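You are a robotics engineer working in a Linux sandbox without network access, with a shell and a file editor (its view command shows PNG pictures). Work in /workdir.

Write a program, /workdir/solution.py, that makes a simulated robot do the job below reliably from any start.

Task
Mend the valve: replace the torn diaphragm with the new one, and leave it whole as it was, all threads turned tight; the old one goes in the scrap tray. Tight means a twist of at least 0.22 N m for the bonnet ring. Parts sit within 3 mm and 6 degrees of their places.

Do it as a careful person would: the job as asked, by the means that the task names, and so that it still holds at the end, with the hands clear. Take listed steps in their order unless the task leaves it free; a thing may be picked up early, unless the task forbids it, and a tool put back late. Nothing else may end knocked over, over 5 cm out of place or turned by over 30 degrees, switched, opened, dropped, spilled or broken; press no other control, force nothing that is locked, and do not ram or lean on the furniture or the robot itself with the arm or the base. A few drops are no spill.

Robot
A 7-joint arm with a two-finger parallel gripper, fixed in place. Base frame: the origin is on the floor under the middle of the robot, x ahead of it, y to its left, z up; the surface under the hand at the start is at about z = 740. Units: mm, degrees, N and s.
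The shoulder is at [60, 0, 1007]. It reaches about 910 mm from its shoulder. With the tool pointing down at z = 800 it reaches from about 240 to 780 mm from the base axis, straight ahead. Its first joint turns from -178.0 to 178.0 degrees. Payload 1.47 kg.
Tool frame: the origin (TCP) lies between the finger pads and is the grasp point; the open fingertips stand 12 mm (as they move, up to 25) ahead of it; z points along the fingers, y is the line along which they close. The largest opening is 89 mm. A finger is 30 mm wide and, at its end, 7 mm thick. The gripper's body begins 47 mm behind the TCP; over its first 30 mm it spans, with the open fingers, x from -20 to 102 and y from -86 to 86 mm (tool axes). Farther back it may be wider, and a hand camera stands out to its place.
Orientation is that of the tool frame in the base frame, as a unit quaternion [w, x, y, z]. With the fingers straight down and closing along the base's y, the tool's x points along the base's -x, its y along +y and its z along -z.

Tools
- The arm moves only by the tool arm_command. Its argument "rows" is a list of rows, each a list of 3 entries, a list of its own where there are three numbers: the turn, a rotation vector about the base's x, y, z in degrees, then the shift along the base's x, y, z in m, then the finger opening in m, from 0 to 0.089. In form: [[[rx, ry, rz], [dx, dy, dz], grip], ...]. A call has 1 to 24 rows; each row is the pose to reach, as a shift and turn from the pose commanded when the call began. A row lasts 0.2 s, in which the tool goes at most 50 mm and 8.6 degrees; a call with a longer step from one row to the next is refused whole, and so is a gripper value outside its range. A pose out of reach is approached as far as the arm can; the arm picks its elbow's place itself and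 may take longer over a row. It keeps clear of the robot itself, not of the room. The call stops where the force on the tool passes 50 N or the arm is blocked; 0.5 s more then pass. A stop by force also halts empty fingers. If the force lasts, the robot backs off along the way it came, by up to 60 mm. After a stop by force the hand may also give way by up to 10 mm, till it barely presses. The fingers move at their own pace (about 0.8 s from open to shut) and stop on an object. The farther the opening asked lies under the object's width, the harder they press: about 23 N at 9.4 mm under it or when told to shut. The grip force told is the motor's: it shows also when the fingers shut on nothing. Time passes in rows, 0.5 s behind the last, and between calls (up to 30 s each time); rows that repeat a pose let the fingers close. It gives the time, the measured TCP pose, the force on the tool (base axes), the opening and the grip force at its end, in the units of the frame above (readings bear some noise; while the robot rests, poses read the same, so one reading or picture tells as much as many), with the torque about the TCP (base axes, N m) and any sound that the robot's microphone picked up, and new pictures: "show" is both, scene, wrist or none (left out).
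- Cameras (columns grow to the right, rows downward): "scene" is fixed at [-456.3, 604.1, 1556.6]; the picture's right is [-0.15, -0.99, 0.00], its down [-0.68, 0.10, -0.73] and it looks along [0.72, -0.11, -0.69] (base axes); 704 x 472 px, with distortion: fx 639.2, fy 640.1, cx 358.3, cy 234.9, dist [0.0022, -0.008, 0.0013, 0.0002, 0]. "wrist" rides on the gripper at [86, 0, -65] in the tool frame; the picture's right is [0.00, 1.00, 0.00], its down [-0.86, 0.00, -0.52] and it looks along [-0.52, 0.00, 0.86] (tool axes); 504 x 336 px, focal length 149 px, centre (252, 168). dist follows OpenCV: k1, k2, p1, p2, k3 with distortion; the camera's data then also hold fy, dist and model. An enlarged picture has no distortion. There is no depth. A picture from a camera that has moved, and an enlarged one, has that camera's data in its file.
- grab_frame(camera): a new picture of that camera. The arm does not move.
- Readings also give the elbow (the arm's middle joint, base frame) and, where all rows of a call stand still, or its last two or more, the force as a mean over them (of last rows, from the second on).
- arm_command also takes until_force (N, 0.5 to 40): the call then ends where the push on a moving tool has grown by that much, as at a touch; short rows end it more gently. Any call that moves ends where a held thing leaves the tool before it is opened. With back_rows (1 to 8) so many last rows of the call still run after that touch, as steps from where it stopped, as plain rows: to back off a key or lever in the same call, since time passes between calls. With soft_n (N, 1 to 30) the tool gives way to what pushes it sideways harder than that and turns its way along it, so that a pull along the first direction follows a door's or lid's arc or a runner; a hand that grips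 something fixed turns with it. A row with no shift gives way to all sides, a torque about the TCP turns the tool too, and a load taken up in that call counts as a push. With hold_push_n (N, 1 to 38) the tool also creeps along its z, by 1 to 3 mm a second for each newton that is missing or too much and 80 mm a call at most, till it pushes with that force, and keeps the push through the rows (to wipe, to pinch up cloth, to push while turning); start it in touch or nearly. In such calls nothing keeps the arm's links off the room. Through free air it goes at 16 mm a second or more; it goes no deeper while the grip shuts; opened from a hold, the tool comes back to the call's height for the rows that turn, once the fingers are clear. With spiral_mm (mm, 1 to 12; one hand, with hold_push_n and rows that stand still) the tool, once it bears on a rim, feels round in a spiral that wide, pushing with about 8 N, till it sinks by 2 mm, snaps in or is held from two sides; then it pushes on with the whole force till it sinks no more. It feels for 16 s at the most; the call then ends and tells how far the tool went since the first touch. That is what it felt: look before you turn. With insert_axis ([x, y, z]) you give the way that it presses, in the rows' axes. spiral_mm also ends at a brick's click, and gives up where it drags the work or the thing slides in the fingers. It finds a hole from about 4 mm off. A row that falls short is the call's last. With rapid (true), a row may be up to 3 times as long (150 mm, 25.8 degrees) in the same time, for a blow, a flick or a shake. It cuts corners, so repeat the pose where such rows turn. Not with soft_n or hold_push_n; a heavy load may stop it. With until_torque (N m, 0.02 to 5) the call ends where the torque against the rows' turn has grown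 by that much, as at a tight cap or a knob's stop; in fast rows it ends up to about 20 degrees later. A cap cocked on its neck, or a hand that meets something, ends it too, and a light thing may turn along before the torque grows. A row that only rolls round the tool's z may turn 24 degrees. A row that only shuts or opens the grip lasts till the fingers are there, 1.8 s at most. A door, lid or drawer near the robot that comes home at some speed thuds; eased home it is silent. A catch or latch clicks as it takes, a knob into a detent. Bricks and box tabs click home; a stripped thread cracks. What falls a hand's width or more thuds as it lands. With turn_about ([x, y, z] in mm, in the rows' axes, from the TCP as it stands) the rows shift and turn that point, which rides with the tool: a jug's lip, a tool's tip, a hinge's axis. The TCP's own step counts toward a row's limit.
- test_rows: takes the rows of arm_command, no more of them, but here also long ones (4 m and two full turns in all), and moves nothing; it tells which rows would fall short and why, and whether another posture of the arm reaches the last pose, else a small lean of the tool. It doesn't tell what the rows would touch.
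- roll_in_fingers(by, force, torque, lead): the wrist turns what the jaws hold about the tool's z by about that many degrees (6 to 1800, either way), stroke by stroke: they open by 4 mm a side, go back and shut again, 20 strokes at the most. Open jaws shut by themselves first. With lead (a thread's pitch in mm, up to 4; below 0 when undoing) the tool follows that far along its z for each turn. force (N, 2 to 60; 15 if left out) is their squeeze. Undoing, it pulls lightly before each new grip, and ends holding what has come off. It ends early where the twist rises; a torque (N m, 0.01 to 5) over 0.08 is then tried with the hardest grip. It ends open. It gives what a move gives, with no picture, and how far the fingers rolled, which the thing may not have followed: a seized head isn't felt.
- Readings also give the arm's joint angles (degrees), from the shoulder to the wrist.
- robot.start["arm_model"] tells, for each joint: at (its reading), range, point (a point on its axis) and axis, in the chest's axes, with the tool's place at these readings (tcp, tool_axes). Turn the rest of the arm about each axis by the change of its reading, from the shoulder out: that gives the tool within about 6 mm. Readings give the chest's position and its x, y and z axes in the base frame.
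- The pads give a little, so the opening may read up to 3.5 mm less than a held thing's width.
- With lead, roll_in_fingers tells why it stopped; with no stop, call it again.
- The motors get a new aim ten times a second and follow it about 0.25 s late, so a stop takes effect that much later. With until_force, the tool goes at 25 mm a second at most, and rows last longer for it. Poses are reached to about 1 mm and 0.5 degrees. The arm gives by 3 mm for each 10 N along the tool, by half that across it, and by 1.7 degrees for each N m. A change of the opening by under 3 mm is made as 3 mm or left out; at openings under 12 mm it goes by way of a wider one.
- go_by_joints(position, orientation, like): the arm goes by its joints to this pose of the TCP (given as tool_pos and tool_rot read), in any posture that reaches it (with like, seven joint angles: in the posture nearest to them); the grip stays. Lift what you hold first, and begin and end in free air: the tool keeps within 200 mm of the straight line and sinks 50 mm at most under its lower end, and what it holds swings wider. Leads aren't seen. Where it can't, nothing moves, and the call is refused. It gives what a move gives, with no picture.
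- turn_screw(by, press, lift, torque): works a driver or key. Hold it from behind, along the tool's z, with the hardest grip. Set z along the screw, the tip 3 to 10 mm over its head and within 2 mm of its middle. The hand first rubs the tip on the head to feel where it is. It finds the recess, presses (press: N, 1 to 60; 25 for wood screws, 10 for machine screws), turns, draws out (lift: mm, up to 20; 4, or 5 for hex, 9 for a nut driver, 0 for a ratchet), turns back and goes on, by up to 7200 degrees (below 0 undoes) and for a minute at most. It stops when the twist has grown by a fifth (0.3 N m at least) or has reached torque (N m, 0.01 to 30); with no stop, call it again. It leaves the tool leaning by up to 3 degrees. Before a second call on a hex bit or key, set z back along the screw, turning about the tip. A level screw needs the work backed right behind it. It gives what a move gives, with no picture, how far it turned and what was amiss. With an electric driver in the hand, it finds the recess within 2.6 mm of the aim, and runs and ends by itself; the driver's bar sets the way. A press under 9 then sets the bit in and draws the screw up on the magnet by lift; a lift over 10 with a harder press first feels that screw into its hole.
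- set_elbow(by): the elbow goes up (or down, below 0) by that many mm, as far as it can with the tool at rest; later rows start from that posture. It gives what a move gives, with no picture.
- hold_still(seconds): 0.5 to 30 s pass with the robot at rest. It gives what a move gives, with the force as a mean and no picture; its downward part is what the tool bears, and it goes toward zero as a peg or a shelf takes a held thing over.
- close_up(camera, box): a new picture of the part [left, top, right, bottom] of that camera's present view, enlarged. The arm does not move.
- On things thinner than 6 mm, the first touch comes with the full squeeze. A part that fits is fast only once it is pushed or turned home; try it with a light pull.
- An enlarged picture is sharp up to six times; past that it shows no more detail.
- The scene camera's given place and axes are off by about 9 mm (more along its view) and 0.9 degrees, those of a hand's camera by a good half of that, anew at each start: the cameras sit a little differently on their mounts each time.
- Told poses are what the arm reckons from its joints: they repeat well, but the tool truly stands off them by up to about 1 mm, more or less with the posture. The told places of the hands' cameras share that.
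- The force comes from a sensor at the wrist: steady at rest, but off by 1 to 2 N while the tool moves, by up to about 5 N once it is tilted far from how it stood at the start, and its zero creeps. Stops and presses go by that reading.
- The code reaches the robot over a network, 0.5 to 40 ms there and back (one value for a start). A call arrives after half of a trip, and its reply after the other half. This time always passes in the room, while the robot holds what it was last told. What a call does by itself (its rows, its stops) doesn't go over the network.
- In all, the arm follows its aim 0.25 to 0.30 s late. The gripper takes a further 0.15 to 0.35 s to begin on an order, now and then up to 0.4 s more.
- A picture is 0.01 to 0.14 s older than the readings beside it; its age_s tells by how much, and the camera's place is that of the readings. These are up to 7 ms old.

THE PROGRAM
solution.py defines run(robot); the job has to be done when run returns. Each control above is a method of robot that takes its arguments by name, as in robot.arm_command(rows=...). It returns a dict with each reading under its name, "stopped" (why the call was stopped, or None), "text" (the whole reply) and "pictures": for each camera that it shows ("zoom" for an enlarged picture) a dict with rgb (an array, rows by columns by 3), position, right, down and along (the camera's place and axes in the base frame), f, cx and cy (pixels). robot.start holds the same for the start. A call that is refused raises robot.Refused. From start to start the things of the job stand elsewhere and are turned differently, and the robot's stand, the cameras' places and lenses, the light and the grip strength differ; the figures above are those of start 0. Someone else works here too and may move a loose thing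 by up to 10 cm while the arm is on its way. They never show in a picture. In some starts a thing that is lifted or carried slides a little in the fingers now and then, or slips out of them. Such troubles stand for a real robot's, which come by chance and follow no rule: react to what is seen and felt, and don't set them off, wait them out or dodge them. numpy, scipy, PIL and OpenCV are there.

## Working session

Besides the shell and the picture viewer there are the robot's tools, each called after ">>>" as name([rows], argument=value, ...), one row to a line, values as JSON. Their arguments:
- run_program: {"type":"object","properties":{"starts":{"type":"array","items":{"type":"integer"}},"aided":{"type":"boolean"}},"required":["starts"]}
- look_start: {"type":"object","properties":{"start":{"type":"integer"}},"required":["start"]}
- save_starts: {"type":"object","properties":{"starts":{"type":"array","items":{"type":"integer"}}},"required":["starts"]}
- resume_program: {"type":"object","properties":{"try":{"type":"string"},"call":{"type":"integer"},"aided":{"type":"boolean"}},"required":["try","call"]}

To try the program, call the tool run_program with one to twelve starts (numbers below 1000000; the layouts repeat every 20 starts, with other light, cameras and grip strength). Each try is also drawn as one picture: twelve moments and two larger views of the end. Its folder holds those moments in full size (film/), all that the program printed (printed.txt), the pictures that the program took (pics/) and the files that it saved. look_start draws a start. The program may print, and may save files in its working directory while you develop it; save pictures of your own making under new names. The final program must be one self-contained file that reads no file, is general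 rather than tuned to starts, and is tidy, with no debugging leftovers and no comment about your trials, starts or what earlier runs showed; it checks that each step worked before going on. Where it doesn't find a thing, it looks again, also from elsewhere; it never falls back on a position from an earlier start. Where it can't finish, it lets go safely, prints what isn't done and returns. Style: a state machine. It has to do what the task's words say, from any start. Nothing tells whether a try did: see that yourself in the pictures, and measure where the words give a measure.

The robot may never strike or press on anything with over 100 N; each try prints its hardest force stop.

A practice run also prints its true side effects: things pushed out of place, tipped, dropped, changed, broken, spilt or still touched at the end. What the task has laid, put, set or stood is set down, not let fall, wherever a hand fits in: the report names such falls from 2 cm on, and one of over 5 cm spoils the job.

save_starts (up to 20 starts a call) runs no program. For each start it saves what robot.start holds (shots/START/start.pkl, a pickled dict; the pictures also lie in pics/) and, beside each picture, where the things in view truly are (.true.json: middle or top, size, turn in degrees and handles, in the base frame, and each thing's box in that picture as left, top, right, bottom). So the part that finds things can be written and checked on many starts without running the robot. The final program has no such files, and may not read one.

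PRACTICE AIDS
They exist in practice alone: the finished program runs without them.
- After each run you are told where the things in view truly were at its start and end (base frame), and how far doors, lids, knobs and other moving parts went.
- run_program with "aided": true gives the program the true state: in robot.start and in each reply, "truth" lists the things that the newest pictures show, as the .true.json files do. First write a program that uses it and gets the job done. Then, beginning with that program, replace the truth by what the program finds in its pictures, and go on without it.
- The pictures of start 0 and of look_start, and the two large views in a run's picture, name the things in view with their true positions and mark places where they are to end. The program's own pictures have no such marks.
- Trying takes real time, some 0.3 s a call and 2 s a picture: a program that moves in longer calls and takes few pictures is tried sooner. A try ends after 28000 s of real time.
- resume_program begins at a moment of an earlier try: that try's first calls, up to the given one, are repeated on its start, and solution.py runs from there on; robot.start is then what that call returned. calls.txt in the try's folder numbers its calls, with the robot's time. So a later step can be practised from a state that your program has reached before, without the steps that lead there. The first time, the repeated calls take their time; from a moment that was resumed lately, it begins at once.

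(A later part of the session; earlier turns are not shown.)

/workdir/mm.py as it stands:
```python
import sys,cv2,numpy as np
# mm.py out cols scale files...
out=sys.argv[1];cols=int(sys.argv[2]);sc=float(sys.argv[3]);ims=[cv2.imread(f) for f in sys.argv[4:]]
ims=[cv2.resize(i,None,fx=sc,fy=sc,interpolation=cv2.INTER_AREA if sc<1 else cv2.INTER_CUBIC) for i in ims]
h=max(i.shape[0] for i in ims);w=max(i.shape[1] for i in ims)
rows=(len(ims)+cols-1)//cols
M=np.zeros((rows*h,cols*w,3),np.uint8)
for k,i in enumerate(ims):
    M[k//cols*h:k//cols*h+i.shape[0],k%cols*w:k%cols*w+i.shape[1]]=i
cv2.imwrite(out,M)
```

>>> run_program(starts=[0,1,2,3,5,6,7,8], aided=true)

```text
start 0: the program ran to its end; ended at 407 s after 280 calls; force stops 0; side effects: none; picture: runs/009_start0/film.png
truly, at the start (base frame, mm): new diaphragm middle [140.0, 676.0, 749.0], turned -110.0 degrees; valve bonnet middle [219.0, 502.0, 832.0], turned -45.0 degrees; bonnet ring middle [219.0, 502.0, 811.0], turned -45.0 degrees; scrap tray top [396.0, 283.0, 744.0], turned -45.0 degrees; scrap tray middle [396.0, 283.0, 750.0], turned -45.0 degrees
truly, at the end (base frame, mm): valve bonnet middle [219.0, 502.0, 832.0], turned -46.0 degrees; bonnet ring middle [219.0, 502.0, 810.0], turned 32.0 degrees; torn diaphragm middle [397.0, 283.0, 753.0], turned -46.0 degrees; scrap tray top [396.0, 283.0, 744.0], turned -45.0 degrees; valve leaflet middle [218.0, 812.0, 873.0], turned -45.0 degrees; scrap tray middle [396.0, 283.0, 750.0], turned -45.0 degrees; pickling jar leaflet middle [531.0, 503.0, 873.0], turned 135.0 degrees
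769.1] F [-0.4, 0.0, 0.9] stop  []
313 lift valve bonnet [93.0, 487.0, 790.0] tilt 0 yaw -46.0 rel [-1.7  0.   9.4] seen True g 42.9 at [91.3, 486.8, 799.4] F [0.0, -0.1, 0.1] stop  []
314 up valve bonnet [92.0, 487.0, 862.0] tilt 0 yaw -46.0 rel [-1.2 -0.   8.8] seen True g 42.9 at [90.8, 486.9, 870.8] F [-0.2, -0.1, 0.1] stop  []
316 over valve bonnet [220.0, 501.0, 862.0] tilt 0 yaw -46.0 rel [-0.7 -0.8  8.8] seen True g 42.9 at [219.3, 501.7, 870.8] F [-0.5, -0.1, 0.2] stop  []
317 hover valve bonnet [220.0, 502.0, 859.0] tilt 0 yaw -46.0 rel [-1.3 -0.4  8.9] seen True g 42.9 at [218.7, 502.3, 867.9] F [-0.3, 0.1, 0.1] stop  []
   settle [[0.2, -0.1, -0.3]]
320 down valve bonnet [218.0, 502.0, 832.0] tilt 0 yaw -46.0 rel [-0.7 -0.8  8.8] seen True g 42.9 at [217.3, 502.7, 840.8] F [0.0, 0.1, 0.5] stop stopped in row 8: the force on the tool changed by as much a []
323 left valve bonnet [218.0, 503.0, 832.0] tilt 0 yaw -46.0 rel [-1.   0.6 54.1] seen True g 62.1 at [217.1, 502.1, 886.1] F [-0.3, 0.1, 0.1] stop  []
328 pre bonnet ring [149.0, 431.0, 751.0] tilt 0 yaw -146.0 rel [ 0.6 -0.1 55.7] seen True g 76.0 at [149.6, 430.9, 806.7] F [-0.6, 0.0, 0.3] stop  []
   settle [[0.2, 0.4, -0.5], [-0.1, -0.2, -0.3]]
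332 grip bonnet ring [149.0, 431.0, 751.0] tilt 0 yaw -146.0 rel [ 0.2 -0.3 14.3] seen True g 57.6 at [149.2, 431.3, 765.3] F [-0.6, 0.0, 0.5] stop  []
334 lift bonnet ring [150.0, 430.0, 780.0] tilt 0 yaw -146.0 rel [-0.3 -0.1 15. ] seen True g 57.6 at [149.7, 430.0, 795.0] F [-0.4, 0.1, 0.0] stop  []
335 up bonnet ring [149.0, 431.0, 870.0] tilt 0 yaw -146.0 rel [ 0.3 -0.  15.2] seen True g 57.6 at [149.3, 431.0, 885.2] F [-0.2, 0.0, 0.3] stop  []
336 over bonnet ring [219.0, 501.0, 870.0] tilt 0 yaw -146.0 rel [ 0.2 -0.5 15.3] seen True g 57.6 at [219.2, 501.5, 885.3] F [-0.7, 0.2, -0.3] stop  []
337 hover bonnet ring [219.0, 501.0, 865.0] tilt 0 yaw -146.0 rel [ 0.2 -0.7 15.3] seen True g 57.6 at [219.1, 501.7, 880.3] F [-0.5, 0.3, 0.0] stop  []
   settle [[-0.3, 0.2, 0.0], [-0.2, 0.2, -0.2], [0.7, 0.0, -0.3], [-0.4, 0.1, -0.3]]
344 down bonnet ring [219.0, 502.0, 821.0] tilt 0 yaw -146.0 rel [ 0.5 -0.3 14.9] seen True g 57.6 at [219.5, 502.3, 835.9] F [-0.1, 0.3, 0.8] stop stopped in row 12: the force on the tool changed by as much  []
913.0 7
405 tight bonnet ring [219.0, 502.0, 810.0] tilt 0 yaw 32.0 rel [ 0.6  0.5 16.6] seen True g 72.0 at [218.1, 501.8, 826.6] F [-0.2, 0.1, 0.1] stop the twist at the wrist rose to the torque asked for []

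start 1: the program ran to its end; ended at 424 s after 295 calls; force stops 0; side effects: none; picture: runs/009_start1/film.png
truly, at the start (base frame, mm): new diaphragm middle [42.0, 570.0, 749.0], turned 137.0 degrees; valve bonnet middle [219.0, 502.0, 832.0], turned -45.0 degrees; bonnet ring middle [219.0, 502.0, 811.0], turned -45.0 degrees; scrap tray top [396.0, 283.0, 744.0], turned -45.0 degrees
truly, at the end (base frame, mm): valve bonnet middle [220.0, 502.0, 832.0], turned -46.0 degrees; bonnet ring middle [219.0, 502.0, 810.0], turned 33.0 degrees; torn diaphragm middle [398.0, 283.0, 753.0], turned -45.0 degrees; scrap tray top [396.0, 283.0, 744.0], turned -45.0 degrees; valve leaflet middle [203.0, 792.0, 873.0], turned -46.0 degrees; scrap tray middle [396.0, 283.0, 750.0], turned -45.0 degrees; pickling jar leaflet middle [531.0, 503.0, 873.0], turned 135.0 degrees
rel [ 0.5 -0.3 10.3] seen True g 42.8 at [205.5, 374.4, 800.3] F [0.1, -0.2, -0.1] stop  []
326 up valve bonnet [204.0, 374.0, 861.0] tilt 0 yaw -46.0 rel [ 0.5 -0.2 10. ] seen True g 42.8 at [204.5, 374.3, 871.0] F [0.2, -0.4, -0.2] stop  []
328 over valve bonnet [218.0, 501.0, 860.0] tilt 0 yaw -46.0 rel [ 0.3 -0.4 10.2] seen True g 42.8 at [218.3, 501.5, 870.2] F [0.0, -0.3, -0.4] stop  []
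329 hover valve bonnet [218.0, 501.0, 858.0] tilt 0 yaw -46.0 rel [ 0.2 -0.4 10.2] seen True g 42.8 at [218.2, 501.5, 868.2] F [0.2, -0.3, -0.3] stop  []
   settle [[0.7, 0.5, -1.0], [0.2, -0.5, 0.3], [-0.8, 0.1, 0.2], [0.4, -0.4, 0.2]]
335 down valve bonnet [218.0, 502.0, 832.0] tilt 0 yaw -46.0 rel [ 0.8 -0.2 10.9] seen True g 42.8 at [218.8, 502.3, 842.9] F [0.4, -0.5, 0.4] stop stopped in row 8: the force on the tool changed by as much a []
338 left valve bonnet [219.0, 501.0, 832.0] tilt 0 yaw -46.0 rel [-0.4 -0.7 55.9] seen True g 61.6 at [218.4, 501.7, 887.9] F [0.2, -0.9, 0.0] stop  []
342 pre bonnet ring [148.0, 431.0, 751.0] tilt 0 yaw -145.0 rel [ 0.5  0.4 55.7] seen True g 75.7 at [148.5, 430.6, 806.7] F [0.3, -0.5, -0.2] stop  []
   settle [[-0.2, 1.5, -0.2], [0.2, -0.2, 0.6], [0.1, -0.4, -0.6], [-0.8, 0.1, 0.5]]
350 grip bonnet ring [148.0, 430.0, 751.0] tilt 0 yaw -144.0 rel [-0.9 -0.6 15. ] seen True g 57.3 at [147.1, 430.5, 766.0] F [0.5, -0.4, 0.4] stop  []
351 lift bonnet ring [148.0, 430.0, 780.0] tilt 0 yaw -144.0 rel [-0.8  0.  15.6] seen True g 57.3 at [147.2, 429.9, 795.6] F [0.2, -0.8, -0.2] stop  []
352 up bonnet ring [149.0, 431.0, 870.0] tilt 0 yaw -144.0 rel [-1.  0. 15.] seen True g 57.3 at [148.0, 430.9, 885.0] F [0.5, -0.3, -0.3] stop  []
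354 over bonnet ring [220.0, 500.0, 869.0] tilt 0 yaw -144.0 rel [-0.6 -0.8 15.9] seen True g 57.3 at [219.3, 500.7, 884.9] F [0.3, -0.3, -0.1] stop  []
355 hover bonnet ring [220.0, 501.0, 865.0] tilt 0 yaw -144.0 rel [-0.9  0.  15.2] seen True g 57.3 at [219.1, 500.9, 880.2] F [0.3, -0.4, -0.1] stop  []
   settle [[-0.1, 1.3, -0.1], [0.1, -0.5, 0.1], [0.3, -0.5, 0.1], [0.0, 1.2, 0.0]]
362 down bonnet ring [219.0, 502.0, 821.0] tilt 0 yaw -144.0 rel [-0.5 -0.1 15. ] seen True g 57.3 at [218.5, 502.1, 836.0] F [0.3, -0.1, 0.8] stop stopped in row 12: the force on the tool changed by as much  []
913.0 7
422 tight bonnet ring [219.0, 502.0, 810.0] tilt 0 yaw 33.0 rel [ 0.4  0.2 16.7] seen True g 71.5 at [218.4, 501.8, 826.7] F [0.1, -0.1, -0.1] stop the twist at the wrist rose to the torque asked for []

start 2: the program ran to its end; ended at 400 s after 274 calls; force stops 0; side effects: none; picture: runs/009_start2/film.png
truly, at the start (base frame, mm): new diaphragm middle [367.0, 418.0, 749.0], turned -71.0 degrees; valve bonnet middle [510.0, 300.0, 832.0], turned -90.0 degrees; bonnet ring middle [510.0, 300.0, 811.0], turned -90.0 degrees; scrap tray top [480.0, 20.0, 744.0], turned -90.0 degrees
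truly, at the end (base frame, mm): valve bonnet middle [510.0, 300.0, 832.0], turned -90.0 degrees; bonnet ring middle [510.0, 300.0, 810.0], turned -19.0 degrees; torn diaphragm middle [480.0, 20.0, 753.0], turned -90.0 degrees; scrap tray top [481.0, 20.0, 744.0], turned -90.0 degrees; scrap tray middle [481.0, 20.0, 750.0], turned -90.0 degrees; valve leaflet middle [733.0, 524.0, 873.0], turned -90.0 degrees; pickling jar leaflet middle [731.0, 80.0, 873.0], turned 90.0 degrees
0 yaw -90.0 rel [-0.5 -0.7  9.9] seen True g 42.9 at [409.1, 219.8, 799.9] F [0.3, 0.1, -0.5] stop  []
304 up valve bonnet [409.0, 220.0, 861.0] tilt 0 yaw -90.0 rel [-0.2 -0.   9.7] seen True g 42.9 at [408.9, 220.1, 870.7] F [0.3, 0.3, -0.4] stop  []
306 over valve bonnet [510.0, 300.0, 860.0] tilt 0 yaw -90.0 rel [-0.5  0.1 10.2] seen True g 42.9 at [509.6, 300.2, 870.2] F [0.3, 0.4, -0.5] stop  []
307 hover valve bonnet [509.0, 300.0, 858.0] tilt 0 yaw -90.0 rel [ 0.5 -0.3  9.9] seen True g 42.9 at [509.6, 299.9, 867.9] F [0.3, -0.3, -0.1] stop  []
   settle [[0.4, -0.2, 0.1], [0.4, -0.1, -0.2], [-1.0, 0.4, -0.2], [0.5, 0.0, 0.0]]
313 down valve bonnet [510.0, 300.0, 832.0] tilt 0 yaw -90.0 rel [-0.4 -0.3  9.9] seen True g 42.9 at [509.9, 300.4, 841.9] F [-0.1, -0.1, 0.2] stop stopped in row 8: the force on the tool changed by as much a []
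315 left valve bonnet [510.0, 300.0, 832.0] tilt 0 yaw -91.0 rel [-0.2 -0.4 54.7] seen True g 61.7 at [510.0, 300.5, 886.7] F [0.2, 0.1, -0.2] stop  []
318 pre bonnet ring [411.0, 301.0, 751.0] tilt 0 yaw 166.0 rel [-0.7  0.7 55.4] seen True g 75.6 at [410.0, 301.0, 806.4] F [0.1, 0.4, -0.1] stop  []
   settle [[0.3, 0.5, 0.7], [0.0, 0.2, -0.6], [-0.5, -0.2, -0.6], [0.3, 0.2, 0.5]]
325 grip bonnet ring [411.0, 301.0, 751.0] tilt 0 yaw 166.0 rel [ 0.  -0.1 14.4] seen True g 58.1 at [411.1, 301.1, 765.4] F [0.2, 0.2, -0.1] stop  []
326 lift bonnet ring [410.0, 301.0, 780.0] tilt 0 yaw 166.0 rel [ 0.3 -0.4 15.5] seen True g 58.1 at [410.5, 301.2, 795.5] F [0.3, 0.0, -0.4] stop  []
327 up bonnet ring [410.0, 301.0, 869.0] tilt 0 yaw 166.0 rel [ 0.4 -0.2 15.7] seen True g 58.1 at [410.4, 300.9, 884.7] F [0.2, -0.2, -0.4] stop  []
329 over bonnet ring [510.0, 300.0, 870.0] tilt 0 yaw 166.0 rel [ 0.1  0.1 15. ] seen True g 58.1 at [509.9, 300.0, 885.0] F [0.1, -0.1, -0.4] stop  []
330 hover bonnet ring [510.0, 300.0, 865.0] tilt 0 yaw 166.0 rel [ 0.1 -0.1 14.7] seen True g 58.1 at [510.1, 300.1, 879.7] F [0.3, 0.0, -0.3] stop  []
   settle [[0.7, 0.4, 0.3], [-0.8, -0.4, -0.1], [0.1, 0.3, 0.1], [0.2, 0.3, 0.1]]
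337 down bonnet ring [510.0, 300.0, 821.0] tilt 0 yaw 166.0 rel [-0.1 -0.2 14.8] seen True g 58.1 at [510.0, 300.3, 835.8] F [0.4, 0.4, 0.2] stop stopped in row 12: the force on the tool changed by as much  []
922.0 7
399 tight bonnet ring [510.0, 300.0, 810.0] tilt 0 yaw -19.0 rel [-0.2  0.  16.9] seen True g 72.3 at [510.1, 300.1, 826.9] F [0.2, 0.3, -0.4] stop the twist at the wrist rose to the torque asked for []

start 3: the program ran to its end; ended at 416 s after 283 calls; force stops 0; side effects: none; picture: runs/009_start3/film.png
truly, at the start (base frame, mm): new diaphragm middle [55.0, 596.0, 749.0], turned -5.0 degrees; valve bonnet middle [219.0, 502.0, 832.0], turned -45.0 degrees; bonnet ring middle [219.0, 502.0, 811.0], turned -45.0 degrees; scrap tray top [133.0, 438.0, 744.0], turned -35.0 degrees; scrap tray middle [133.0, 438.0, 750.0], turned -35.0 degrees
truly, at the end (base frame, mm): valve bonnet middle [219.0, 502.0, 832.0], turned -43.0 degrees; bonnet ring middle [219.0, 502.0, 810.0], turned 25.0 degrees; torn diaphragm middle [133.0, 438.0, 753.0], turned -45.0 degrees; scrap tray top [133.0, 438.0, 744.0], turned -35.0 degrees; scrap tray middle [133.0, 438.0, 750.0], turned -35.0 degrees; valve leaflet middle [218.0, 812.0, 873.0], turned -45.0 degrees; pickling jar leaflet middle [531.0, 503.0, 873.0], turned 135.0 degrees
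 0.2 -0.1  9.7] seen True g 42.8 at [105.2, 671.1, 799.7] F [0.5, -0.1, -0.4] stop  []
319 up valve bonnet [105.0, 672.0, 861.0] tilt 0 yaw -45.0 rel [-0.  -0.1  9.5] seen True g 42.8 at [105.0, 672.1, 870.5] F [0.6, -0.2, -0.3] stop  []
321 over valve bonnet [220.0, 502.0, 861.0] tilt 0 yaw -45.0 rel [-0.7  0.1  8.9] seen True g 42.8 at [219.4, 501.8, 869.9] F [0.5, 0.1, -0.2] stop  []
322 hover valve bonnet [220.0, 502.0, 858.0] tilt 0 yaw -45.0 rel [-0.7 -0.1  9.7] seen True g 42.8 at [219.4, 502.0, 867.7] F [0.2, 0.0, -0.3] stop  []
   settle [[-0.4, -0.1, 0.4], [-0.4, -0.1, 0.1], [0.6, -0.6, -0.9], [-0.2, 1.0, 0.6]]
328 down valve bonnet [219.0, 503.0, 839.0] tilt 0 yaw -45.0 rel [-0.   0.6  9.7] seen True g 42.8 at [219.1, 502.4, 848.7] F [0.5, -0.1, -0.3] stop stopped in row 6: the force on the tool changed by as much a []
330 left valve bonnet [220.0, 502.0, 832.0] tilt 0 yaw -44.0 rel [-1.  -0.4 62.2] seen True g 61.6 at [218.6, 502.4, 894.2] F [0.5, -0.1, -0.1] stop  []
333 pre bonnet ring [233.0, 348.0, 751.0] tilt 0 yaw -145.0 rel [-0.8 -0.2 55.8] seen True g 75.6 at [232.0, 348.2, 806.8] F [0.2, -0.1, 0.0] stop  []
   settle [[0.4, -0.3, -0.2], [0.4, -0.1, -0.4], [-0.7, 0.5, -0.5], [0.2, 0.0, 0.5]]
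340 grip bonnet ring [233.0, 348.0, 751.0] tilt 0 yaw -145.0 rel [-0.1  0.1 14.7] seen True g 57.7 at [232.8, 347.9, 765.7] F [0.3, 0.1, 0.5] stop  []
342 lift bonnet ring [233.0, 348.0, 780.0] tilt 0 yaw -145.0 rel [-0.3  0.6 15.5] seen True g 57.7 at [232.7, 347.4, 795.5] F [0.4, 0.0, -0.3] stop  []
343 up bonnet ring [233.0, 348.0, 871.0] tilt 0 yaw -145.0 rel [-0.1 -0.2 15.2] seen True g 57.7 at [232.8, 348.2, 886.2] F [0.1, -0.2, -0.3] stop  []
345 over bonnet ring [218.0, 503.0, 870.0] tilt 0 yaw -145.0 rel [ 0.4  0.7 15.3] seen True g 57.7 at [218.4, 502.4, 885.3] F [0.3, -0.3, -0.3] stop  []
346 hover bonnet ring [218.0, 502.0, 866.0] tilt 0 yaw -145.0 rel [ 0.5 -0.  14.7] seen True g 57.7 at [218.4, 502.1, 880.7] F [0.3, -0.1, -0.2] stop  []
   settle [[0.6, -0.2, -0.4], [-0.5, 0.2, -0.4], [0.6, -0.1, 0.8], [-0.3, 0.4, -0.4]]
352 down bonnet ring [219.0, 502.0, 821.0] tilt 0 yaw -146.0 rel [ 0.   0.4 14.6] seen True g 57.7 at [219.0, 501.6, 835.6] F [0.5, -0.1, 0.3] stop stopped in row 12: the force on the tool changed by as much  []
912.0 7
415 tight bonnet ring [219.0, 502.0, 810.0] tilt 0 yaw 25.0 rel [-0.3 -0.8 16.9] seen True g 72.0 at [219.8, 501.7, 826.9] F [0.4, -0.2, 0.0] stop the twist at the wrist rose to the torque asked for []

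start 5: the program ran to its end; ended at 416 s after 284 calls; force stops 0; side effects: none; picture: runs/009_start5/film.png
truly, at the start (base frame, mm): new diaphragm middle [73.0, 535.0, 749.0], turned 8.0 degrees; valve bonnet middle [255.0, 537.0, 832.0], turned -45.0 degrees; bonnet ring middle [255.0, 537.0, 811.0], turned -45.0 degrees; scrap tray top [431.0, 318.0, 744.0], turned -45.0 degrees
truly, at the end (base frame, mm): valve bonnet middle [255.0, 537.0, 832.0], turned -45.0 degrees; bonnet ring middle [255.0, 537.0, 810.0], turned 18.0 degrees; torn diaphragm middle [431.0, 317.0, 753.0], turned -45.0 degrees; scrap tray top [432.0, 319.0, 744.0], turned -45.0 degrees; valve leaflet middle [229.0, 823.0, 873.0], turned -47.0 degrees; scrap tray middle [432.0, 319.0, 750.0], turned -45.0 degrees; pickling jar leaflet middle [567.0, 538.0, 873.0], turned 135.0 degrees
 [-0.5 -0.7  9.3] seen True g 42.8 at [247.4, 401.7, 799.3] F [-0.3, 0.4, -0.5] stop  []
318 up valve bonnet [248.0, 401.0, 861.0] tilt 0 yaw -45.0 rel [-0.5 -0.7  9.5] seen True g 42.8 at [247.4, 401.7, 870.5] F [-0.2, 0.0, -0.9] stop  []
320 over valve bonnet [256.0, 537.0, 860.0] tilt 0 yaw -45.0 rel [-0.8 -0.5 10. ] seen True g 42.8 at [255.2, 537.4, 870.0] F [-0.3, 0.0, -0.8] stop  []
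321 hover valve bonnet [256.0, 536.0, 857.0] tilt 0 yaw -45.0 rel [-0.7 -0.9  9.7] seen True g 42.8 at [255.2, 536.9, 866.7] F [-0.2, 0.3, -0.6] stop  []
   settle [[-0.3, 0.2, 0.4], [-0.3, 0.0, 0.0], [-0.3, 0.1, 0.1], [0.8, 0.1, 0.3]]
327 down valve bonnet [256.0, 537.0, 832.0] tilt 0 yaw -45.0 rel [-0.8 -0.9 10.1] seen True g 42.8 at [255.1, 537.8, 842.1] F [-0.5, -0.1, 0.3] stop stopped in row 8: the force on the tool changed by as much a []
330 left valve bonnet [256.0, 537.0, 832.0] tilt 0 yaw -45.0 rel [-1.1 -0.5 55.3] seen True g 61.7 at [254.9, 537.4, 887.3] F [-0.3, 0.1, -0.2] stop  []
334 pre bonnet ring [185.0, 466.0, 751.0] tilt 0 yaw -156.0 rel [ 0.1  0.6 55. ] seen True g 75.6 at [185.1, 465.5, 806.0] F [-0.4, 0.2, -0.5] stop  []
   settle [[-0.2, 0.3, 0.7], [-0.5, 0.5, -0.6], [0.5, -0.6, -0.6], [0.7, 0.5, 0.9]]
341 grip bonnet ring [185.0, 466.0, 751.0] tilt 0 yaw -156.0 rel [ 0.5 -0.7 14.6] seen True g 58.0 at [185.4, 466.7, 765.6] F [-0.3, 0.2, 0.2] stop  []
342 lift bonnet ring [185.0, 465.0, 780.0] tilt 0 yaw -157.0 rel [ 0.1 -0.5 15.7] seen True g 58.0 at [185.1, 465.5, 795.7] F [-0.4, 0.1, -0.7] stop  []
343 up bonnet ring [185.0, 466.0, 870.0] tilt 0 yaw -157.0 rel [ 0.4  0.2 15.2] seen True g 58.0 at [185.4, 465.8, 885.2] F [-0.6, 0.2, -0.5] stop  []
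345 over bonnet ring [255.0, 536.0, 869.0] tilt 0 yaw -156.0 rel [-0.  -0.8 15.6] seen True g 58.0 at [254.9, 536.8, 884.6] F [-0.4, -0.2, -0.3] stop  []
346 hover bonnet ring [255.0, 536.0, 864.0] tilt 0 yaw -156.0 rel [-0.2 -0.6 15.6] seen True g 58.0 at [254.7, 536.6, 879.6] F [-0.4, 0.1, -0.4] stop  []
   settle [[0.3, 0.3, -0.1], [0.3, 0.4, 0.2], [-0.9, 0.1, 0.4], [0.0, -0.9, -0.6]]
353 down bonnet ring [255.0, 537.0, 821.0] tilt 0 yaw -158.0 rel [-0.6 -0.9 15.4] seen True g 57.7 at [254.3, 537.8, 836.4] F [0.3, 3.2, 0.0] stop stopped in row 12: the force on the tool changed by as much  []
913.0 7
414 tight bonnet ring [255.0, 537.0, 810.0] tilt 0 yaw 18.0 rel [-0.   1.3 16.2] seen True g 71.9 at [254.0, 538.1, 826.2] F [-0.4, 0.2, -0.4] stop the twist at the wrist rose to the torque asked for []

start 6: the program ran to its end; ended at 410 s after 288 calls; force stops 0; side effects: none; picture: runs/009_start6/film.png
truly, at the start (base frame, mm): new diaphragm middle [398.0, 498.0, 749.0], turned 156.0 degrees; valve bonnet middle [460.0, 300.0, 832.0], turned -90.0 degrees; bonnet ring middle [460.0, 300.0, 811.0], turned -90.0 degrees; scrap tray top [430.0, 20.0, 744.0], turned -90.0 degrees
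truly, at the end (base frame, mm): valve bonnet middle [461.0, 300.0, 832.0], turned -91.0 degrees; bonnet ring middle [460.0, 300.0, 810.0], turned -6.0 degrees; torn diaphragm middle [429.0, 21.0, 753.0], turned -91.0 degrees; scrap tray top [431.0, 20.0, 744.0], turned -90.0 degrees; scrap tray middle [431.0, 20.0, 750.0], turned -90.0 degrees; pickling jar leaflet middle [681.0, 80.0, 873.0], turned 90.0 degrees; valve leaflet middle [712.0, 523.0, 873.0], turned -90.0 degrees
yaw -91.0 rel [-0.9  0.7  9.1] seen True g 42.9 at [360.9, 381.0, 799.1] F [0.6, -0.3, 0.1] stop  []
315 up valve bonnet [362.0, 380.0, 861.0] tilt 0 yaw -90.0 rel [-0.7  0.   9.3] seen True g 42.9 at [361.4, 380.4, 870.3] F [1.4, 0.3, 0.0] stop  []
317 over valve bonnet [462.0, 300.0, 861.0] tilt 0 yaw -91.0 rel [-0.8  0.7  9.3] seen True g 42.9 at [460.9, 299.9, 870.3] F [0.6, 0.3, 0.0] stop  []
318 hover valve bonnet [461.0, 300.0, 858.0] tilt 0 yaw -90.0 rel [-0.6  0.2  9.5] seen True g 42.9 at [460.4, 300.2, 867.5] F [1.2, -0.4, 0.1] stop  []
   settle [[-0.6, -0.1, 0.2], [1.0, -0.4, -0.6], [-0.4, -0.1, 0.3], [-0.3, 0.0, 0.3]]
324 down valve bonnet [460.0, 300.0, 832.0] tilt 0 yaw -91.0 rel [-0.3 -0.2  9.2] seen True g 42.9 at [459.9, 300.3, 841.2] F [1.0, 0.2, 0.5] stop stopped in row 8: the force on the tool changed by as much a []
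326 left valve bonnet [461.0, 300.0, 832.0] tilt 0 yaw -91.0 rel [-0.5  0.9 54.3] seen True g 61.4 at [459.9, 299.3, 886.3] F [1.4, -0.3, 0.1] stop  []
329 pre bonnet ring [360.0, 299.0, 751.0] tilt 0 yaw 180.0 rel [ 0.5  0.7 55.3] seen True g 75.5 at [359.9, 298.3, 806.3] F [1.7, -0.1, 0.3] stop  []
   settle [[0.4, 0.8, -0.1], [-0.3, -0.3, 0.1], [-0.4, -0.4, 0.0], [-0.1, 0.8, -0.1]]
336 grip bonnet ring [360.0, 299.0, 751.0] tilt 0 yaw 180.0 rel [-0.4  0.1 14.6] seen True g 57.7 at [359.6, 299.2, 765.6] F [1.7, -0.3, 0.8] stop  []
337 lift bonnet ring [360.0, 299.0, 780.0] tilt 0 yaw 180.0 rel [-0.5  0.  15.4] seen True g 57.7 at [359.6, 299.3, 795.4] F [1.2, -0.2, 0.3] stop  []
338 up bonnet ring [360.0, 299.0, 870.0] tilt 0 yaw 180.0 rel [-0.9  0.4 15.4] seen True g 57.7 at [359.0, 299.3, 885.4] F [0.8, -0.6, 0.2] stop  []
340 over bonnet ring [460.0, 299.0, 869.0] tilt 0 yaw 180.0 rel [-0.1 -0.  15.5] seen True g 57.7 at [460.0, 299.1, 884.5] F [0.7, -0.5, 0.1] stop  []
341 hover bonnet ring [460.0, 299.0, 865.0] tilt 0 yaw 180.0 rel [-0.3  0.1 15.5] seen True g 57.7 at [459.7, 299.1, 880.5] F [1.2, -0.4, -0.2] stop  []
   settle [[0.2, 0.8, -0.2], [-0.2, -0.4, 0.3], [-0.2, -0.4, 0.2], [0.2, 0.7, 0.0]]
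348 down bonnet ring [460.0, 300.0, 821.0] tilt 0 yaw 180.0 rel [-0.8  0.  14.6] seen True g 57.7 at [459.4, 300.5, 835.6] F [1.0, -0.1, 0.7] stop stopped in row 12: the force on the tool changed by as much  []
911.0 7
409 tight bonnet ring [460.0, 300.0, 810.0] tilt 0 yaw -6.0 rel [ 0.   0.2 16.2] seen True g 72.2 at [459.9, 300.4, 826.2] F [1.2, -0.5, -0.1] stop the twist at the wrist rose to the torque asked for []

start 7: the program ran to its end; ended at 293 s after 229 calls; force stops 2, the hardest at 57 N; side effects: none; picture: runs/009_start7/film.png
truly, at the start (base frame, mm): new diaphragm middle [101.0, 509.0, 749.0], turned -73.0 degrees; valve bonnet middle [113.0, 608.0, 832.0], turned -45.0 degrees; bonnet ring middle [113.0, 608.0, 811.0], turned -45.0 degrees; scrap tray top [290.0, 389.0, 744.0], turned -45.0 degrees; pickling jar leaflet middle [425.0, 609.0, 873.0], turned 135.0 degrees; scrap tray middle [290.0, 389.0, 750.0], turned -45.0 degrees
truly, at the end (base frame, mm): new diaphragm middle [113.0, 608.0, 813.0], turned -74.0 degrees; support ring middle [113.0, 608.0, 814.0], turned -44.0 degrees; valve spring middle [44.0, 598.0, 749.0], turned -131.0 degrees; valve bonnet middle [-28.0, 608.0, 760.0], turned -49.0 degrees; bonnet ring middle [29.0, 551.0, 751.0], turned -145.0 degrees; torn diaphragm middle [291.0, 389.0, 753.0], turned -50.0 degrees; scrap tray top [290.0, 389.0, 744.0], turned -45.0 degrees; valve leaflet middle [112.0, 918.0, 873.0], turned -45.0 degrees; scrap tray middle [290.0, 389.0, 750.0], turned -45.0 degrees; pickling jar leaflet middle [425.0, 609.0, 873.0], turned 135.0 degrees
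858.8] F [-0.2, -0.6, 0.7] stop  []
   settle [[-0.2, 0.0, 0.6], [-0.2, -0.2, -0.7], [-0.2, -0.1, -0.5], [1.0, 0.1, 0.8]]
269 down support ring [113.0, 608.0, 814.0] tilt 0 yaw -44.0 rel [ 0.5 -0.2 23.6] seen True g 35.5 at [113.5, 608.2, 837.6] F [-0.2, -0.8, 0.4] stop stopped in row 6: the force on the tool changed by as much a []
271 left support ring [113.0, 608.0, 814.0] tilt 0 yaw -44.0 rel [ 0.2  0.2 68.4] seen True g 52.0 at [113.4, 607.8, 882.4] F [-0.2, -1.0, 0.5] stop  []
275 pre valve spring [-3.0, 723.0, 753.0] tilt 0 yaw -38.0 rel [ 9.4 13.4 57.1] seen True g 34.0 at [7.6, 710.6, 810.1] F [-0.4, -0.5, 0.3] stop  []
   settle [[-10.3, 10.9, -18.9], [-9.6, 9.5, -18.6], [-0.7, -1.1, 2.0], [0.2, -1.0, -0.1]]
282 grip valve spring [-3.0, 724.0, 753.0] tilt 0 yaw -37.0 rel [-0.6  0.7 29.2] seen True g 18.0 at [-3.4, 723.0, 782.2] F [-0.4, -0.7, 0.0] stop  []
284 lift valve spring [-3.0, 722.0, 783.0] tilt 0 yaw -37.0 rel [-0.4 -0.3 28.9] seen True g 18.0 at [-3.2, 722.0, 811.9] F [-0.1, -0.8, 0.3] stop  []
284 up valve spring [-3.0, 722.0, 794.0] tilt 0 yaw -37.0 rel [-0.   0.4 29. ] seen True g 18.0 at [-2.8, 721.4, 823.0] F [-0.2, -0.7, -0.3] stop  []
286 over valve spring [70.0, 638.0, 804.0] tilt 50 yaw -39.0 rel [ 8.3  0.  25.7] seen True g 17.6 at [79.3, 637.0, 829.3] F [-2.0, 0.6, -0.2] stop stopped in row 7: the force on the tool passed its limit at  []
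LOST valve spring time: 286.4
tool_pos: [79.3, 637.0, 829.3]
tool_rot: [-0.018, -0.059, 0.997, 0.039]
force: [-2.0, 0.6, -0.2]
torque: [0.16, -0.07, -0.01]
grip_width: 17.6
gripper_force: 27.9
joint angles: [85.0, 37.5, 3.3, 88.3, 0.7, 49.9, -99.7]
elbow: [75.9, 219.1, 1207.1]
joints allow a turn about the tool's z of: [180.0, -100.0]
chest position: [-0.1, 0.0, 1007.0]
chest axes: [[1.0, -0.0002, 0.0], [0.0002, 1.0, 0.0], [0.0, 0.0, 1.0]]
stops so far: 2, the hardest at 57 N
stopped in row 7: the force on the tool passed its limit at 57 N (the readings are from after the stop); the commanded pose is now the measured one
288 lost valve spring [70.0, 638.0, 804.0] tilt 50 yaw -39.0 rel [ 8.2  0.4 25.8] seen True g 17.6 at [79.2, 636.7, 829.4] F [-2.3, 1.1, 0.1] stop  []
290 lost valve spring [44.0, 598.0, 749.0] tilt 90 yaw -131.0 rel [ 41.  -33.8 181.4] seen True g 88.8 at [80.9, 636.3, 930.4] F [-0.3, -1.1, 0.0] stop  []
293 pre valve spring [44.0, 598.0, 749.0] tilt 90 yaw -131.0 rel [ 1.4  0.9 58. ] seen True g 34.4 at [45.6, 597.5, 807.0] F [-0.2, -0.9, 0.3] stop  []
TIPPED valve spring

start 8: the program ran to its end; ended at 392 s after 277 calls; force stops 0; side effects: none; picture: runs/009_start8/film.png
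truly, at the start (base frame, mm): new diaphragm middle [372.0, 434.0, 749.0], turned 76.0 degrees; valve bonnet middle [510.0, 200.0, 832.0], turned -90.0 degrees; bonnet ring middle [510.0, 200.0, 811.0], turned -90.0 degrees; scrap tray top [480.0, -80.0, 744.0], turned -90.0 degrees; scrap tray middle [480.0, -80.0, 750.0], turned -90.0 degrees; pickling jar leaflet middle [731.0, -20.0, 873.0], turned 90.0 degrees
truly, at the end (base frame, mm): valve bonnet middle [510.0, 200.0, 832.0], turned -90.0 degrees; bonnet ring middle [510.0, 200.0, 810.0], turned -14.0 degrees; torn diaphragm middle [481.0, -80.0, 753.0], turned -90.0 degrees; scrap tray top [480.0, -80.0, 744.0], turned -90.0 degrees; valve leaflet middle [729.0, 420.0, 873.0], turned -90.0 degrees; scrap tray middle [480.0, -80.0, 750.0], turned -90.0 degrees; pickling jar leaflet middle [731.0, -20.0, 873.0], turned 90.0 degrees
0.0, 790.0] tilt 0 yaw -90.0 rel [0.6 0.2 9.5] seen True g 42.8 at [409.3, 119.5, 799.5] F [0.0, 0.9, -0.4] stop  []
297 up valve bonnet [410.0, 120.0, 862.0] tilt 0 yaw -90.0 rel [0.  0.3 9. ] seen True g 42.8 at [409.8, 119.7, 871.0] F [0.1, 0.6, -0.5] stop  []
299 over valve bonnet [510.0, 201.0, 862.0] tilt 0 yaw -90.0 rel [0.5 0.2 8.8] seen True g 42.8 at [510.2, 200.5, 870.8] F [-0.2, 0.7, -0.5] stop  []
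300 hover valve bonnet [510.0, 201.0, 859.0] tilt 0 yaw -90.0 rel [0.4 0.6 8.5] seen True g 42.8 at [509.9, 200.3, 867.5] F [0.1, 1.0, -0.3] stop  []
   settle [[0.0, -0.4, 0.5], [0.0, -0.3, -0.5], [0.5, 0.3, -0.6], [-0.9, 0.1, 0.2]]
306 down valve bonnet [510.0, 200.0, 832.0] tilt 0 yaw -90.0 rel [ 0. -0.  9.] seen True g 42.8 at [510.0, 200.0, 841.0] F [0.3, 0.6, 0.3] stop stopped in row 8: the force on the tool changed by as much a []
308 left valve bonnet [510.0, 200.0, 832.0] tilt 0 yaw -90.0 rel [-0.3  0.2 54. ] seen True g 61.6 at [509.5, 199.9, 886.0] F [0.2, 0.6, -0.2] stop  []
311 pre bonnet ring [411.0, 201.0, 751.0] tilt 0 yaw 169.0 rel [-0.7  0.3 55.1] seen True g 75.6 at [410.1, 201.0, 806.1] F [0.3, 0.9, -0.4] stop  []
   settle [[0.5, 0.0, 0.7], [0.5, 0.0, -0.8], [-0.4, 0.7, 0.1], [-0.2, -0.7, 0.1]]
318 grip bonnet ring [411.0, 201.0, 751.0] tilt 0 yaw 169.0 rel [-0.   0.2 15.2] seen True g 57.7 at [410.9, 200.9, 766.2] F [0.0, 1.1, 0.3] stop  []
319 lift bonnet ring [411.0, 201.0, 780.0] tilt 0 yaw 169.0 rel [ 0.1  0.3 16.1] seen True g 57.7 at [410.9, 200.7, 796.1] F [0.1, 0.8, -0.3] stop  []
320 up bonnet ring [411.0, 201.0, 870.0] tilt 0 yaw 169.0 rel [-0.2  0.4 15.1] seen True g 57.7 at [410.6, 200.8, 885.1] F [0.3, 0.6, -0.4] stop  []
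322 over bonnet ring [510.0, 200.0, 869.0] tilt 0 yaw 169.0 rel [-0.3  0.2 15.8] seen True g 57.7 at [509.7, 200.0, 884.8] F [0.2, 0.6, -0.2] stop  []
322 hover bonnet ring [510.0, 200.0, 864.0] tilt 0 yaw 169.0 rel [-0.3  0.1 15.8] seen True g 57.7 at [509.7, 200.1, 879.8] F [0.4, 0.7, -0.4] stop  []
   settle [[0.5, -0.3, 0.0], [0.5, -0.3, -0.1], [-0.3, 0.7, -0.4], [0.6, -0.1, 0.8]]
329 down bonnet ring [510.0, 200.0, 821.0] tilt 0 yaw 172.0 rel [ 0.7  0.2 15. ] seen True g 57.1 at [510.5, 199.4, 836.0] F [0.3, 0.7, 0.2] stop stopped in row 12: the force on the tool changed by as much  []
918.0 7
391 tight bonnet ring [510.0, 200.0, 810.0] tilt 0 yaw -14.0 rel [-0.7 -0.3 17.4] seen True g 71.7 at [510.6, 199.7, 827.4] F [0.1, 0.9, -0.3] stop the twist at the wrist rose to the torque asked for []
```

```bash
cd /workdir; cat > dev/anom.py <<'E'
import sys,re,numpy as np
for f in sys.argv[1:]:
    print(f); ref=None
    for l in open(f):
        m=re.match(r'(\d+) (\w+) (.*?) \[(.*?)\] tilt (\S+) yaw (\S+) rel \[(.*?)\].* g (\S+) at \[(.*?)\] F (\[.*?\]) stop (.*)',l)
        if l.startswith(('MOVED','LOST','TIPPED')): print('  ',l.strip()[:150])
        if not m: continue
        t,tag,n,c,tilt,yaw,rel,g,at,F,stop=m.groups(); rel=np.array(rel.split(),float); c=np.array(c.split(','),float)
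        if tag in('grip','undo'): ref=rel
        seat={'bonnet ring':821,'valve bonnet':832,'valve spring':820,'support ring':814,'new diaphragm':813}
        odd=float(tilt)>2 or (tag in('lift','up','over','hover','down') and np.linalg.norm(rel-ref)>2) or 'limit' in stop or (tag=='down' and c[2]>790 and abs(c[2]-seat[n])>1.5) or not stop.endswith('[]')
        if odd: print('  ',t,tag,n,c,'tilt',tilt,'rel',rel,'ref',ref,g,at,F,stop[:50],stop[stop.rfind('['):])
E
python3 dev/anom.py runs/009_start*/printed.txt; grep -n "spring" runs/009_start7/printed.txt | head -9 | cut -c1-210; grep -A1 -B0 "^-[0-9]" runs/009_start[0-3]/printed.txt | cut -c1-230
```

```text
runs/009_start0/printed.txt
   275 down support ring [219. 501. 817.] tilt 0 rel [ 0.2 -0.7 23.2] ref [ 0.4 -0.2 22.4] 35.5 219.1, 501.7, 840.2 [0.2, 0.7, 0.3] stopped in row 5: the force on the tool changed by []
runs/009_start1/printed.txt
   MOVED new diaphragm [ 42. 570. 749.] [14.0, 584.0, 749.0]
   MOVED new diaphragm [ 14. 584. 749.] [-42.0, 610.0, 749.0]
   310 down valve spring [218. 502. 834.] tilt 0 rel [ 1.  -0.2 29.7] ref [ 1.3  0.  29.9] 18.4 218.9, 502.2, 863.7 [0.3, -0.7, 0.3] stopped in row 3: the force on the tool changed by []
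runs/009_start2/printed.txt
   291 down valve spring [510. 299. 833.] tilt 1 rel [ 0.  -0.6 29.6] ref [ 0.8 -0.3 29.3] 18.5 510.4, 299.5, 862.6 [0.1, -0.2, -0.2] stopped in row 3: the force on the tool changed by []
runs/009_start3/printed.txt
   328 down valve bonnet [219. 503. 839.] tilt 0 rel [-0.   0.6  9.7] ref [-0.5  0.4  9.2] 42.8 219.1, 502.4, 848.7 [0.5, -0.1, -0.3] stopped in row 6: the force on the tool changed by []
runs/009_start5/printed.txt
   254 down new diaphragm [254. 537. 819.] tilt 0 rel [ 0.5 -0.7 24.5] ref [ 0.9 -0.8 24.7] 10.8 254.5, 537.7, 843.5 [0.2, 0.1, -0.6] stopped in row 4: the force on the tool changed by []
   303 down valve spring [255. 536. 833.] tilt 1 rel [ 0.5 -0.4 28.9] ref [ 0.  -0.9 28.7] 18.3 255.5, 536.4, 861.9 [-0.3, 0.4, -0.2] stopped in row 4: the force on the tool changed by []
runs/009_start6/printed.txt
   MOVED new diaphragm [398. 498. 749.] [392.0, 552.0, 749.0]
   MOVED new diaphragm [392. 552. 749.] [388.0, 585.0, 749.0]
runs/009_start7/printed.txt
   214 over torn diaphragm [292. 389. 854.] tilt 0 rel [-1.5  0.1 21.5] ref [-0.7 -0.4 25.7] 10.8 290.5, 388.8, 875.5 [-0.6, -0.4, 0.2]  [] []
   215 hover torn diaphragm [291. 388. 766.] tilt 0 rel [-0.8 -0.2 22.4] ref [-0.7 -0.4 25.7] 10.8 290.1, 388.1, 788.4 [0.0, -0.5, 0.2]  [] []
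   220 down torn diaphragm [291. 389. 753.] tilt 0 rel [-0.9  0.5 22.1] ref [-0.7 -0.4 25.7] 10.8 290.1, 388.4, 775.1 [-0.2, -0.4, 1.0] stopped in row 4: the force on the tool changed by []
   241 hover new diaphragm [113. 608. 831.] tilt 0 rel [-0.5  0.7 21.4] ref [-0.   0.4 25.7] 10.8 112.6, 607.3, 852.4 [-0.6, -0.7, 0.0]  [] []
   246 down new diaphragm [114. 608. 814.] tilt 0 rel [-0.5 -0.  21.1] ref [-0.   0.4 25.7] 10.8 113.5, 608.0, 835.1 [-0.8, -1.5, 0.2] stopped in row 5: the force on the tool changed by []
   286 over valve spring [ 70. 638. 804.] tilt 50 rel [ 8.3  0.  25.7] ref [-0.6  0.7 29.2] 17.6 79.3, 637.0, 829.3 [-2.0, 0.6, -0.2] stopped in row 7: the force on the tool passed its []
   LOST valve spring time: 286.4
   288 lost valve spring [ 70. 638. 804.] tilt 50 rel [ 8.2  0.4 25.8] ref [-0.6  0.7 29.2] 17.6 79.2, 636.7, 829.4 [-2.3, 1.1, 0.1]  [] []
   290 lost valve spring [ 44. 598. 749.] tilt 90 rel [ 41.  -33.8 181.4] ref [-0.6  0.7 29.2] 88.8 80.9, 636.3, 930.4 [-0.3, -1.1, 0.0]  [] []
   293 pre valve spring [ 44. 598. 749.] tilt 90 rel [ 1.4  0.9 58. ] ref [-0.6  0.7 29.2] 34.4 45.6, 597.5, 807.0 [-0.2, -0.9, 0.3]  [] []
   TIPPED valve spring
runs/009_start8/printed.txt
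   236 down new diaphragm [511. 200. 819.] tilt 1 rel [-0.5  0.5 25.9] ref [-0.7  0.2 25.8] 10.9 510.3, 199.9, 844.9 [-0.2, 0.7, -0.1] stopped in row 3: the force on the tool changed by []
   239 left new diaphragm [510. 200. 816.] tilt 10 rel [ 0.2  0.8 73.5] ref [-0.7  0.2 25.8] 29.7 509.6, 199.1, 889.5 [0.1, 0.7, -0.3]  [] []
   282 down valve spring [509. 201. 833.] tilt 0 rel [ 1.5  0.1 29.4] ref [ 1.5  0.5 29.2] 18.5 510.2, 200.1, 862.4 [0.1, 0.7, -0.5] stopped in row 3: the force on the tool changed by []
25:153 pre valve spring [113.0, 608.0, 820.0] tilt 0 yaw -45.0 rel [ 0.4  0.2 57.5] seen True g 33.6 at [113.2, 607.8, 877.5] F [-0.8, -0.4, 0.3] stop  []
27:160 grip valve spring [113.0, 609.0, 821.0] tilt 2 yaw -44.0 rel [ 0.1  0.5 28. ] seen True g 18.4 at [113.0, 608.5, 849.0] F [-0.2, -0.5, 0.3] stop  []
28:161 lift valve spring [113.0, 608.0, 851.0] tilt 2 yaw -39.0 rel [ 0.1 -0.6 27.9] seen True g 18.4 at [113.0, 608.6, 878.9] F [-0.5, -0.3, 0.2] stop  []
29:162 up valve spring [113.0, 608.0, 855.0] tilt 2 yaw -39.0 rel [ 0.1 -0.2 28.7] seen True g 18.4 at [113.0, 608.2, 883.7] F [-0.7, -0.6, 0.3] stop  []
30:164 over valve spring [9.0, 711.0, 855.0] tilt 1 yaw -39.0 rel [-0.7 -0.3 27.8] seen True g 18.0 at [8.1, 711.2, 882.8] F [-0.5, -0.6, 0.5] stop  []
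31:165 hover valve spring [6.0, 712.0, 763.0] tilt 1 yaw -39.0 rel [-0.3 -0.  28.2] seen True g 18.0 at [5.6, 711.9, 791.2] F [-3.7, 2.0, 0.0] stop  []
33:171 down valve spring [-3.0, 723.0, 753.0] tilt 0 yaw -38.0 rel [-0.6  0.5 27.8] seen True g 18.0 at [-3.7, 722.3, 780.8] F [-0.1, -0.5, 0.7] stop stopped in row 4: the force on the tool changed by as much a
34:173 left valve spring [-3.0, 723.0, 753.0] tilt 0 yaw -38.0 rel [-1.1  3.2 57.9] seen True g 34.0 at [-4.0, 719.5, 810.9] F [-0.5, -0.5, 0.1] stop  []
75:275 pre valve spring [-3.0, 723.0, 753.0] tilt 0 yaw -38.0 rel [ 9.4 13.4 57.1] seen True g 34.0 at [7.6, 710.6, 810.1] F [-0.4, -0.5, 0.3] stop  []
runs/009_start0/printed.txt:-800.0 5 [24.3, 32.0, 53.9, 112.2, -33.6, 52.7, -169.7]
runs/009_start0/printed.txt-96 undo bonnet ring [219.0, 502.0, 819.0] tilt 0 yaw 35.0 rel [ 0.1 -0.1 16. ] seen True g 72.0 at [218.7, 502.2, 835.0] F [-0.3, 0.0, -0.1] stop  []
runs/009_start0/printed.txt:-180.0 2 [22.4, 32.3, 56.4, 111.9, -34.6, 54.0, -169.0]
runs/009_start0/printed.txt-114 undo bonnet ring [219.0, 502.0, 826.0] tilt 2 yaw -146.0 rel [ 0.  -0.3 16. ] seen True g 57.6 at [218.5, 502.1, 842.0] F [-0.3, 0.0, -0.4] stop it has come off its thread and is still held []
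--
runs/009_start1/printed.txt:-770.0 5 [37.4, 25.4, 38.3, 112.9, -21.3, 48.8, -148.0]
runs/009_start1/printed.txt-99 undo bonnet ring [219.0, 502.0, 819.0] tilt 0 yaw 5.0 rel [ 0.3 -0.3 15.9] seen True g 72.0 at [218.8, 502.5, 834.9] F [0.1, -0.2, -0.4] stop  []
runs/009_start1/printed.txt:-210.0 2 [28.1, 28.5, 49.1, 112.1, -27.8, 51.9, -173.9]
runs/009_start1/printed.txt-117 undo bonnet ring [220.0, 502.0, 826.0] tilt 1 yaw -145.0 rel [ 0.2 -0.6 16.7] seen True g 57.5 at [219.3, 502.3, 842.7] F [0.3, -0.1, -0.4] stop it has come off its thread and is still held []
--
runs/009_start2/printed.txt:-800.0 5 [-0.2, 27.8, 37.7, 109.4, -22.3, 50.1, -171.5]
runs/009_start2/printed.txt-99 undo bonnet ring [510.0, 300.0, 819.0] tilt 0 yaw -10.0 rel [ 0.7  0.1 16.5] seen True g 71.9 at [510.5, 300.5, 835.5] F [-0.1, 0.0, -0.1] stop  []
runs/009_start2/printed.txt:-180.0 2 [-2.2, 27.4, 40.0, 109.4, -22.9, 51.2, -171.2]
runs/009_start2/printed.txt-116 undo bonnet ring [510.0, 300.0, 827.0] tilt 1 yaw 170.0 rel [-0.5  0.2 16. ] seen True g 57.8 at [509.7, 299.6, 843.0] F [-0.1, 0.0, -0.2] stop it has come off its thread and is still held []
--
runs/009_start3/printed.txt:-770.0 5 [35.5, 25.8, 40.1, 112.8, -21.8, 49.1, -147.9]
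runs/009_start3/printed.txt-100 undo bonnet ring [219.0, 502.0, 819.0] tilt 0 yaw 5.0 rel [ 0.6  0.9 17. ] seen True g 72.0 at [220.0, 502.0, 836.0] F [0.2, -0.1, 0.1] stop  []
runs/009_start3/printed.txt:-210.0 2 [26.8, 29.0, 50.5, 112.1, -28.5, 52.2, -173.6]
runs/009_start3/printed.txt-118 undo bonnet ring [219.0, 502.0, 826.0] tilt 0 yaw -145.0 rel [-0.4 -0.1 16.9] seen True g 57.7 at [218.9, 501.7, 842.9] F [0.3, -0.2, -0.2] stop it has come off its thread and is still held []
```

```bash
cd /workdir; sed -n '30,34p;73,80p' runs/009_start7/printed.txt | cut -c1-250; grep -n "arm_command\|roll" runs/009_start7/calls.txt | awk '$2>160 && $2<175' | head; python3 - <<'E'
import cv2
i=cv2.imread('runs/009_start7/film.png'); print(i.shape)
E
ls runs/009_start7/film; cd runs/009_start7; python3 ../../mm.py /workdir/pics/a.png 2 1 film/06* film/11*; du -sh . ; df -h /workdir | tail -1
```

```text
164 over valve spring [9.0, 711.0, 855.0] tilt 1 yaw -39.0 rel [-0.7 -0.3 27.8] seen True g 18.0 at [8.1, 711.2, 882.8] F [-0.5, -0.6, 0.5] stop  []
165 hover valve spring [6.0, 712.0, 763.0] tilt 1 yaw -39.0 rel [-0.3 -0.  28.2] seen True g 18.0 at [5.6, 711.9, 791.2] F [-3.7, 2.0, 0.0] stop  []
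   settle [[-34.5, 36.8, -0.8], [-26.1, 27.6, 1.3], [-25.6, 27.5, 0.6], [-24.5, 27.9, 0.6]]
171 down valve spring [-3.0, 723.0, 753.0] tilt 0 yaw -38.0 rel [-0.6  0.5 27.8] seen True g 18.0 at [-3.7, 722.3, 780.8] F [-0.1, -0.5, 0.7] stop stopped in row 4: the force on the tool changed by as much a []
173 left valve spring [-3.0, 723.0, 753.0] tilt 0 yaw -38.0 rel [-1.1  3.2 57.9] seen True g 34.0 at [-4.0, 719.5, 810.9] F [-0.5, -0.5, 0.1] stop  []
269 down support ring [113.0, 608.0, 814.0] tilt 0 yaw -44.0 rel [ 0.5 -0.2 23.6] seen True g 35.5 at [113.5, 608.2, 837.6] F [-0.2, -0.8, 0.4] stop stopped in row 6: the force on the tool changed by as much a []
271 left support ring [113.0, 608.0, 814.0] tilt 0 yaw -44.0 rel [ 0.2  0.2 68.4] seen True g 52.0 at [113.4, 607.8, 882.4] F [-0.2, -1.0, 0.5] stop  []
275 pre valve spring [-3.0, 723.0, 753.0] tilt 0 yaw -38.0 rel [ 9.4 13.4 57.1] seen True g 34.0 at [7.6, 710.6, 810.1] F [-0.4, -0.5, 0.3] stop  []
   settle [[-10.3, 10.9, -18.9], [-9.6, 9.5, -18.6], [-0.7, -1.1, 2.0], [0.2, -1.0, -0.1]]
282 grip valve spring [-3.0, 724.0, 753.0] tilt 0 yaw -37.0 rel [-0.6  0.7 29.2] seen True g 18.0 at [-3.4, 723.0, 782.2] F [-0.4, -0.7, 0.0] stop  []
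284 lift valve spring [-3.0, 722.0, 783.0] tilt 0 yaw -37.0 rel [-0.4 -0.3 28.9] seen True g 18.0 at [-3.2, 722.0, 811.9] F [-0.1, -0.8, 0.3] stop  []
284 up valve spring [-3.0, 722.0, 794.0] tilt 0 yaw -37.0 rel [-0.   0.4 29. ] seen True g 18.0 at [-2.8, 721.4, 823.0] F [-0.2, -0.7, -0.3] stop  []
286 over valve spring [70.0, 638.0, 804.0] tilt 50 yaw -39.0 rel [ 8.3  0.  25.7] seen True g 17.6 at [79.3, 637.0, 829.3] F [-2.0, 0.6, -0.2] stop stopped in row 7: the force on the tool passed its limit at  []
86:86 161.1 s arm_command
87:87 161.8 s arm_command
88:88 163.8 s arm_command
89:89 165.3 s arm_command
91:91 166.1 s arm_command
92:92 166.9 s arm_command
93:93 167.8 s arm_command
94:94 168.5 s arm_command
95:95 169.3 s arm_command
96:96 170.7 s arm_command
(1000, 1280, 3)
00_0s.png
01_12s.png
02_26s.png
03_116s.png
04_130s.png
05_145s.png
06_161s.png
07_180s.png
08_201s.png
09_239s.png
10_265s.png
11_293s.png
42M	.
/dev/vda        252G  1.9G   80G   3% /
```

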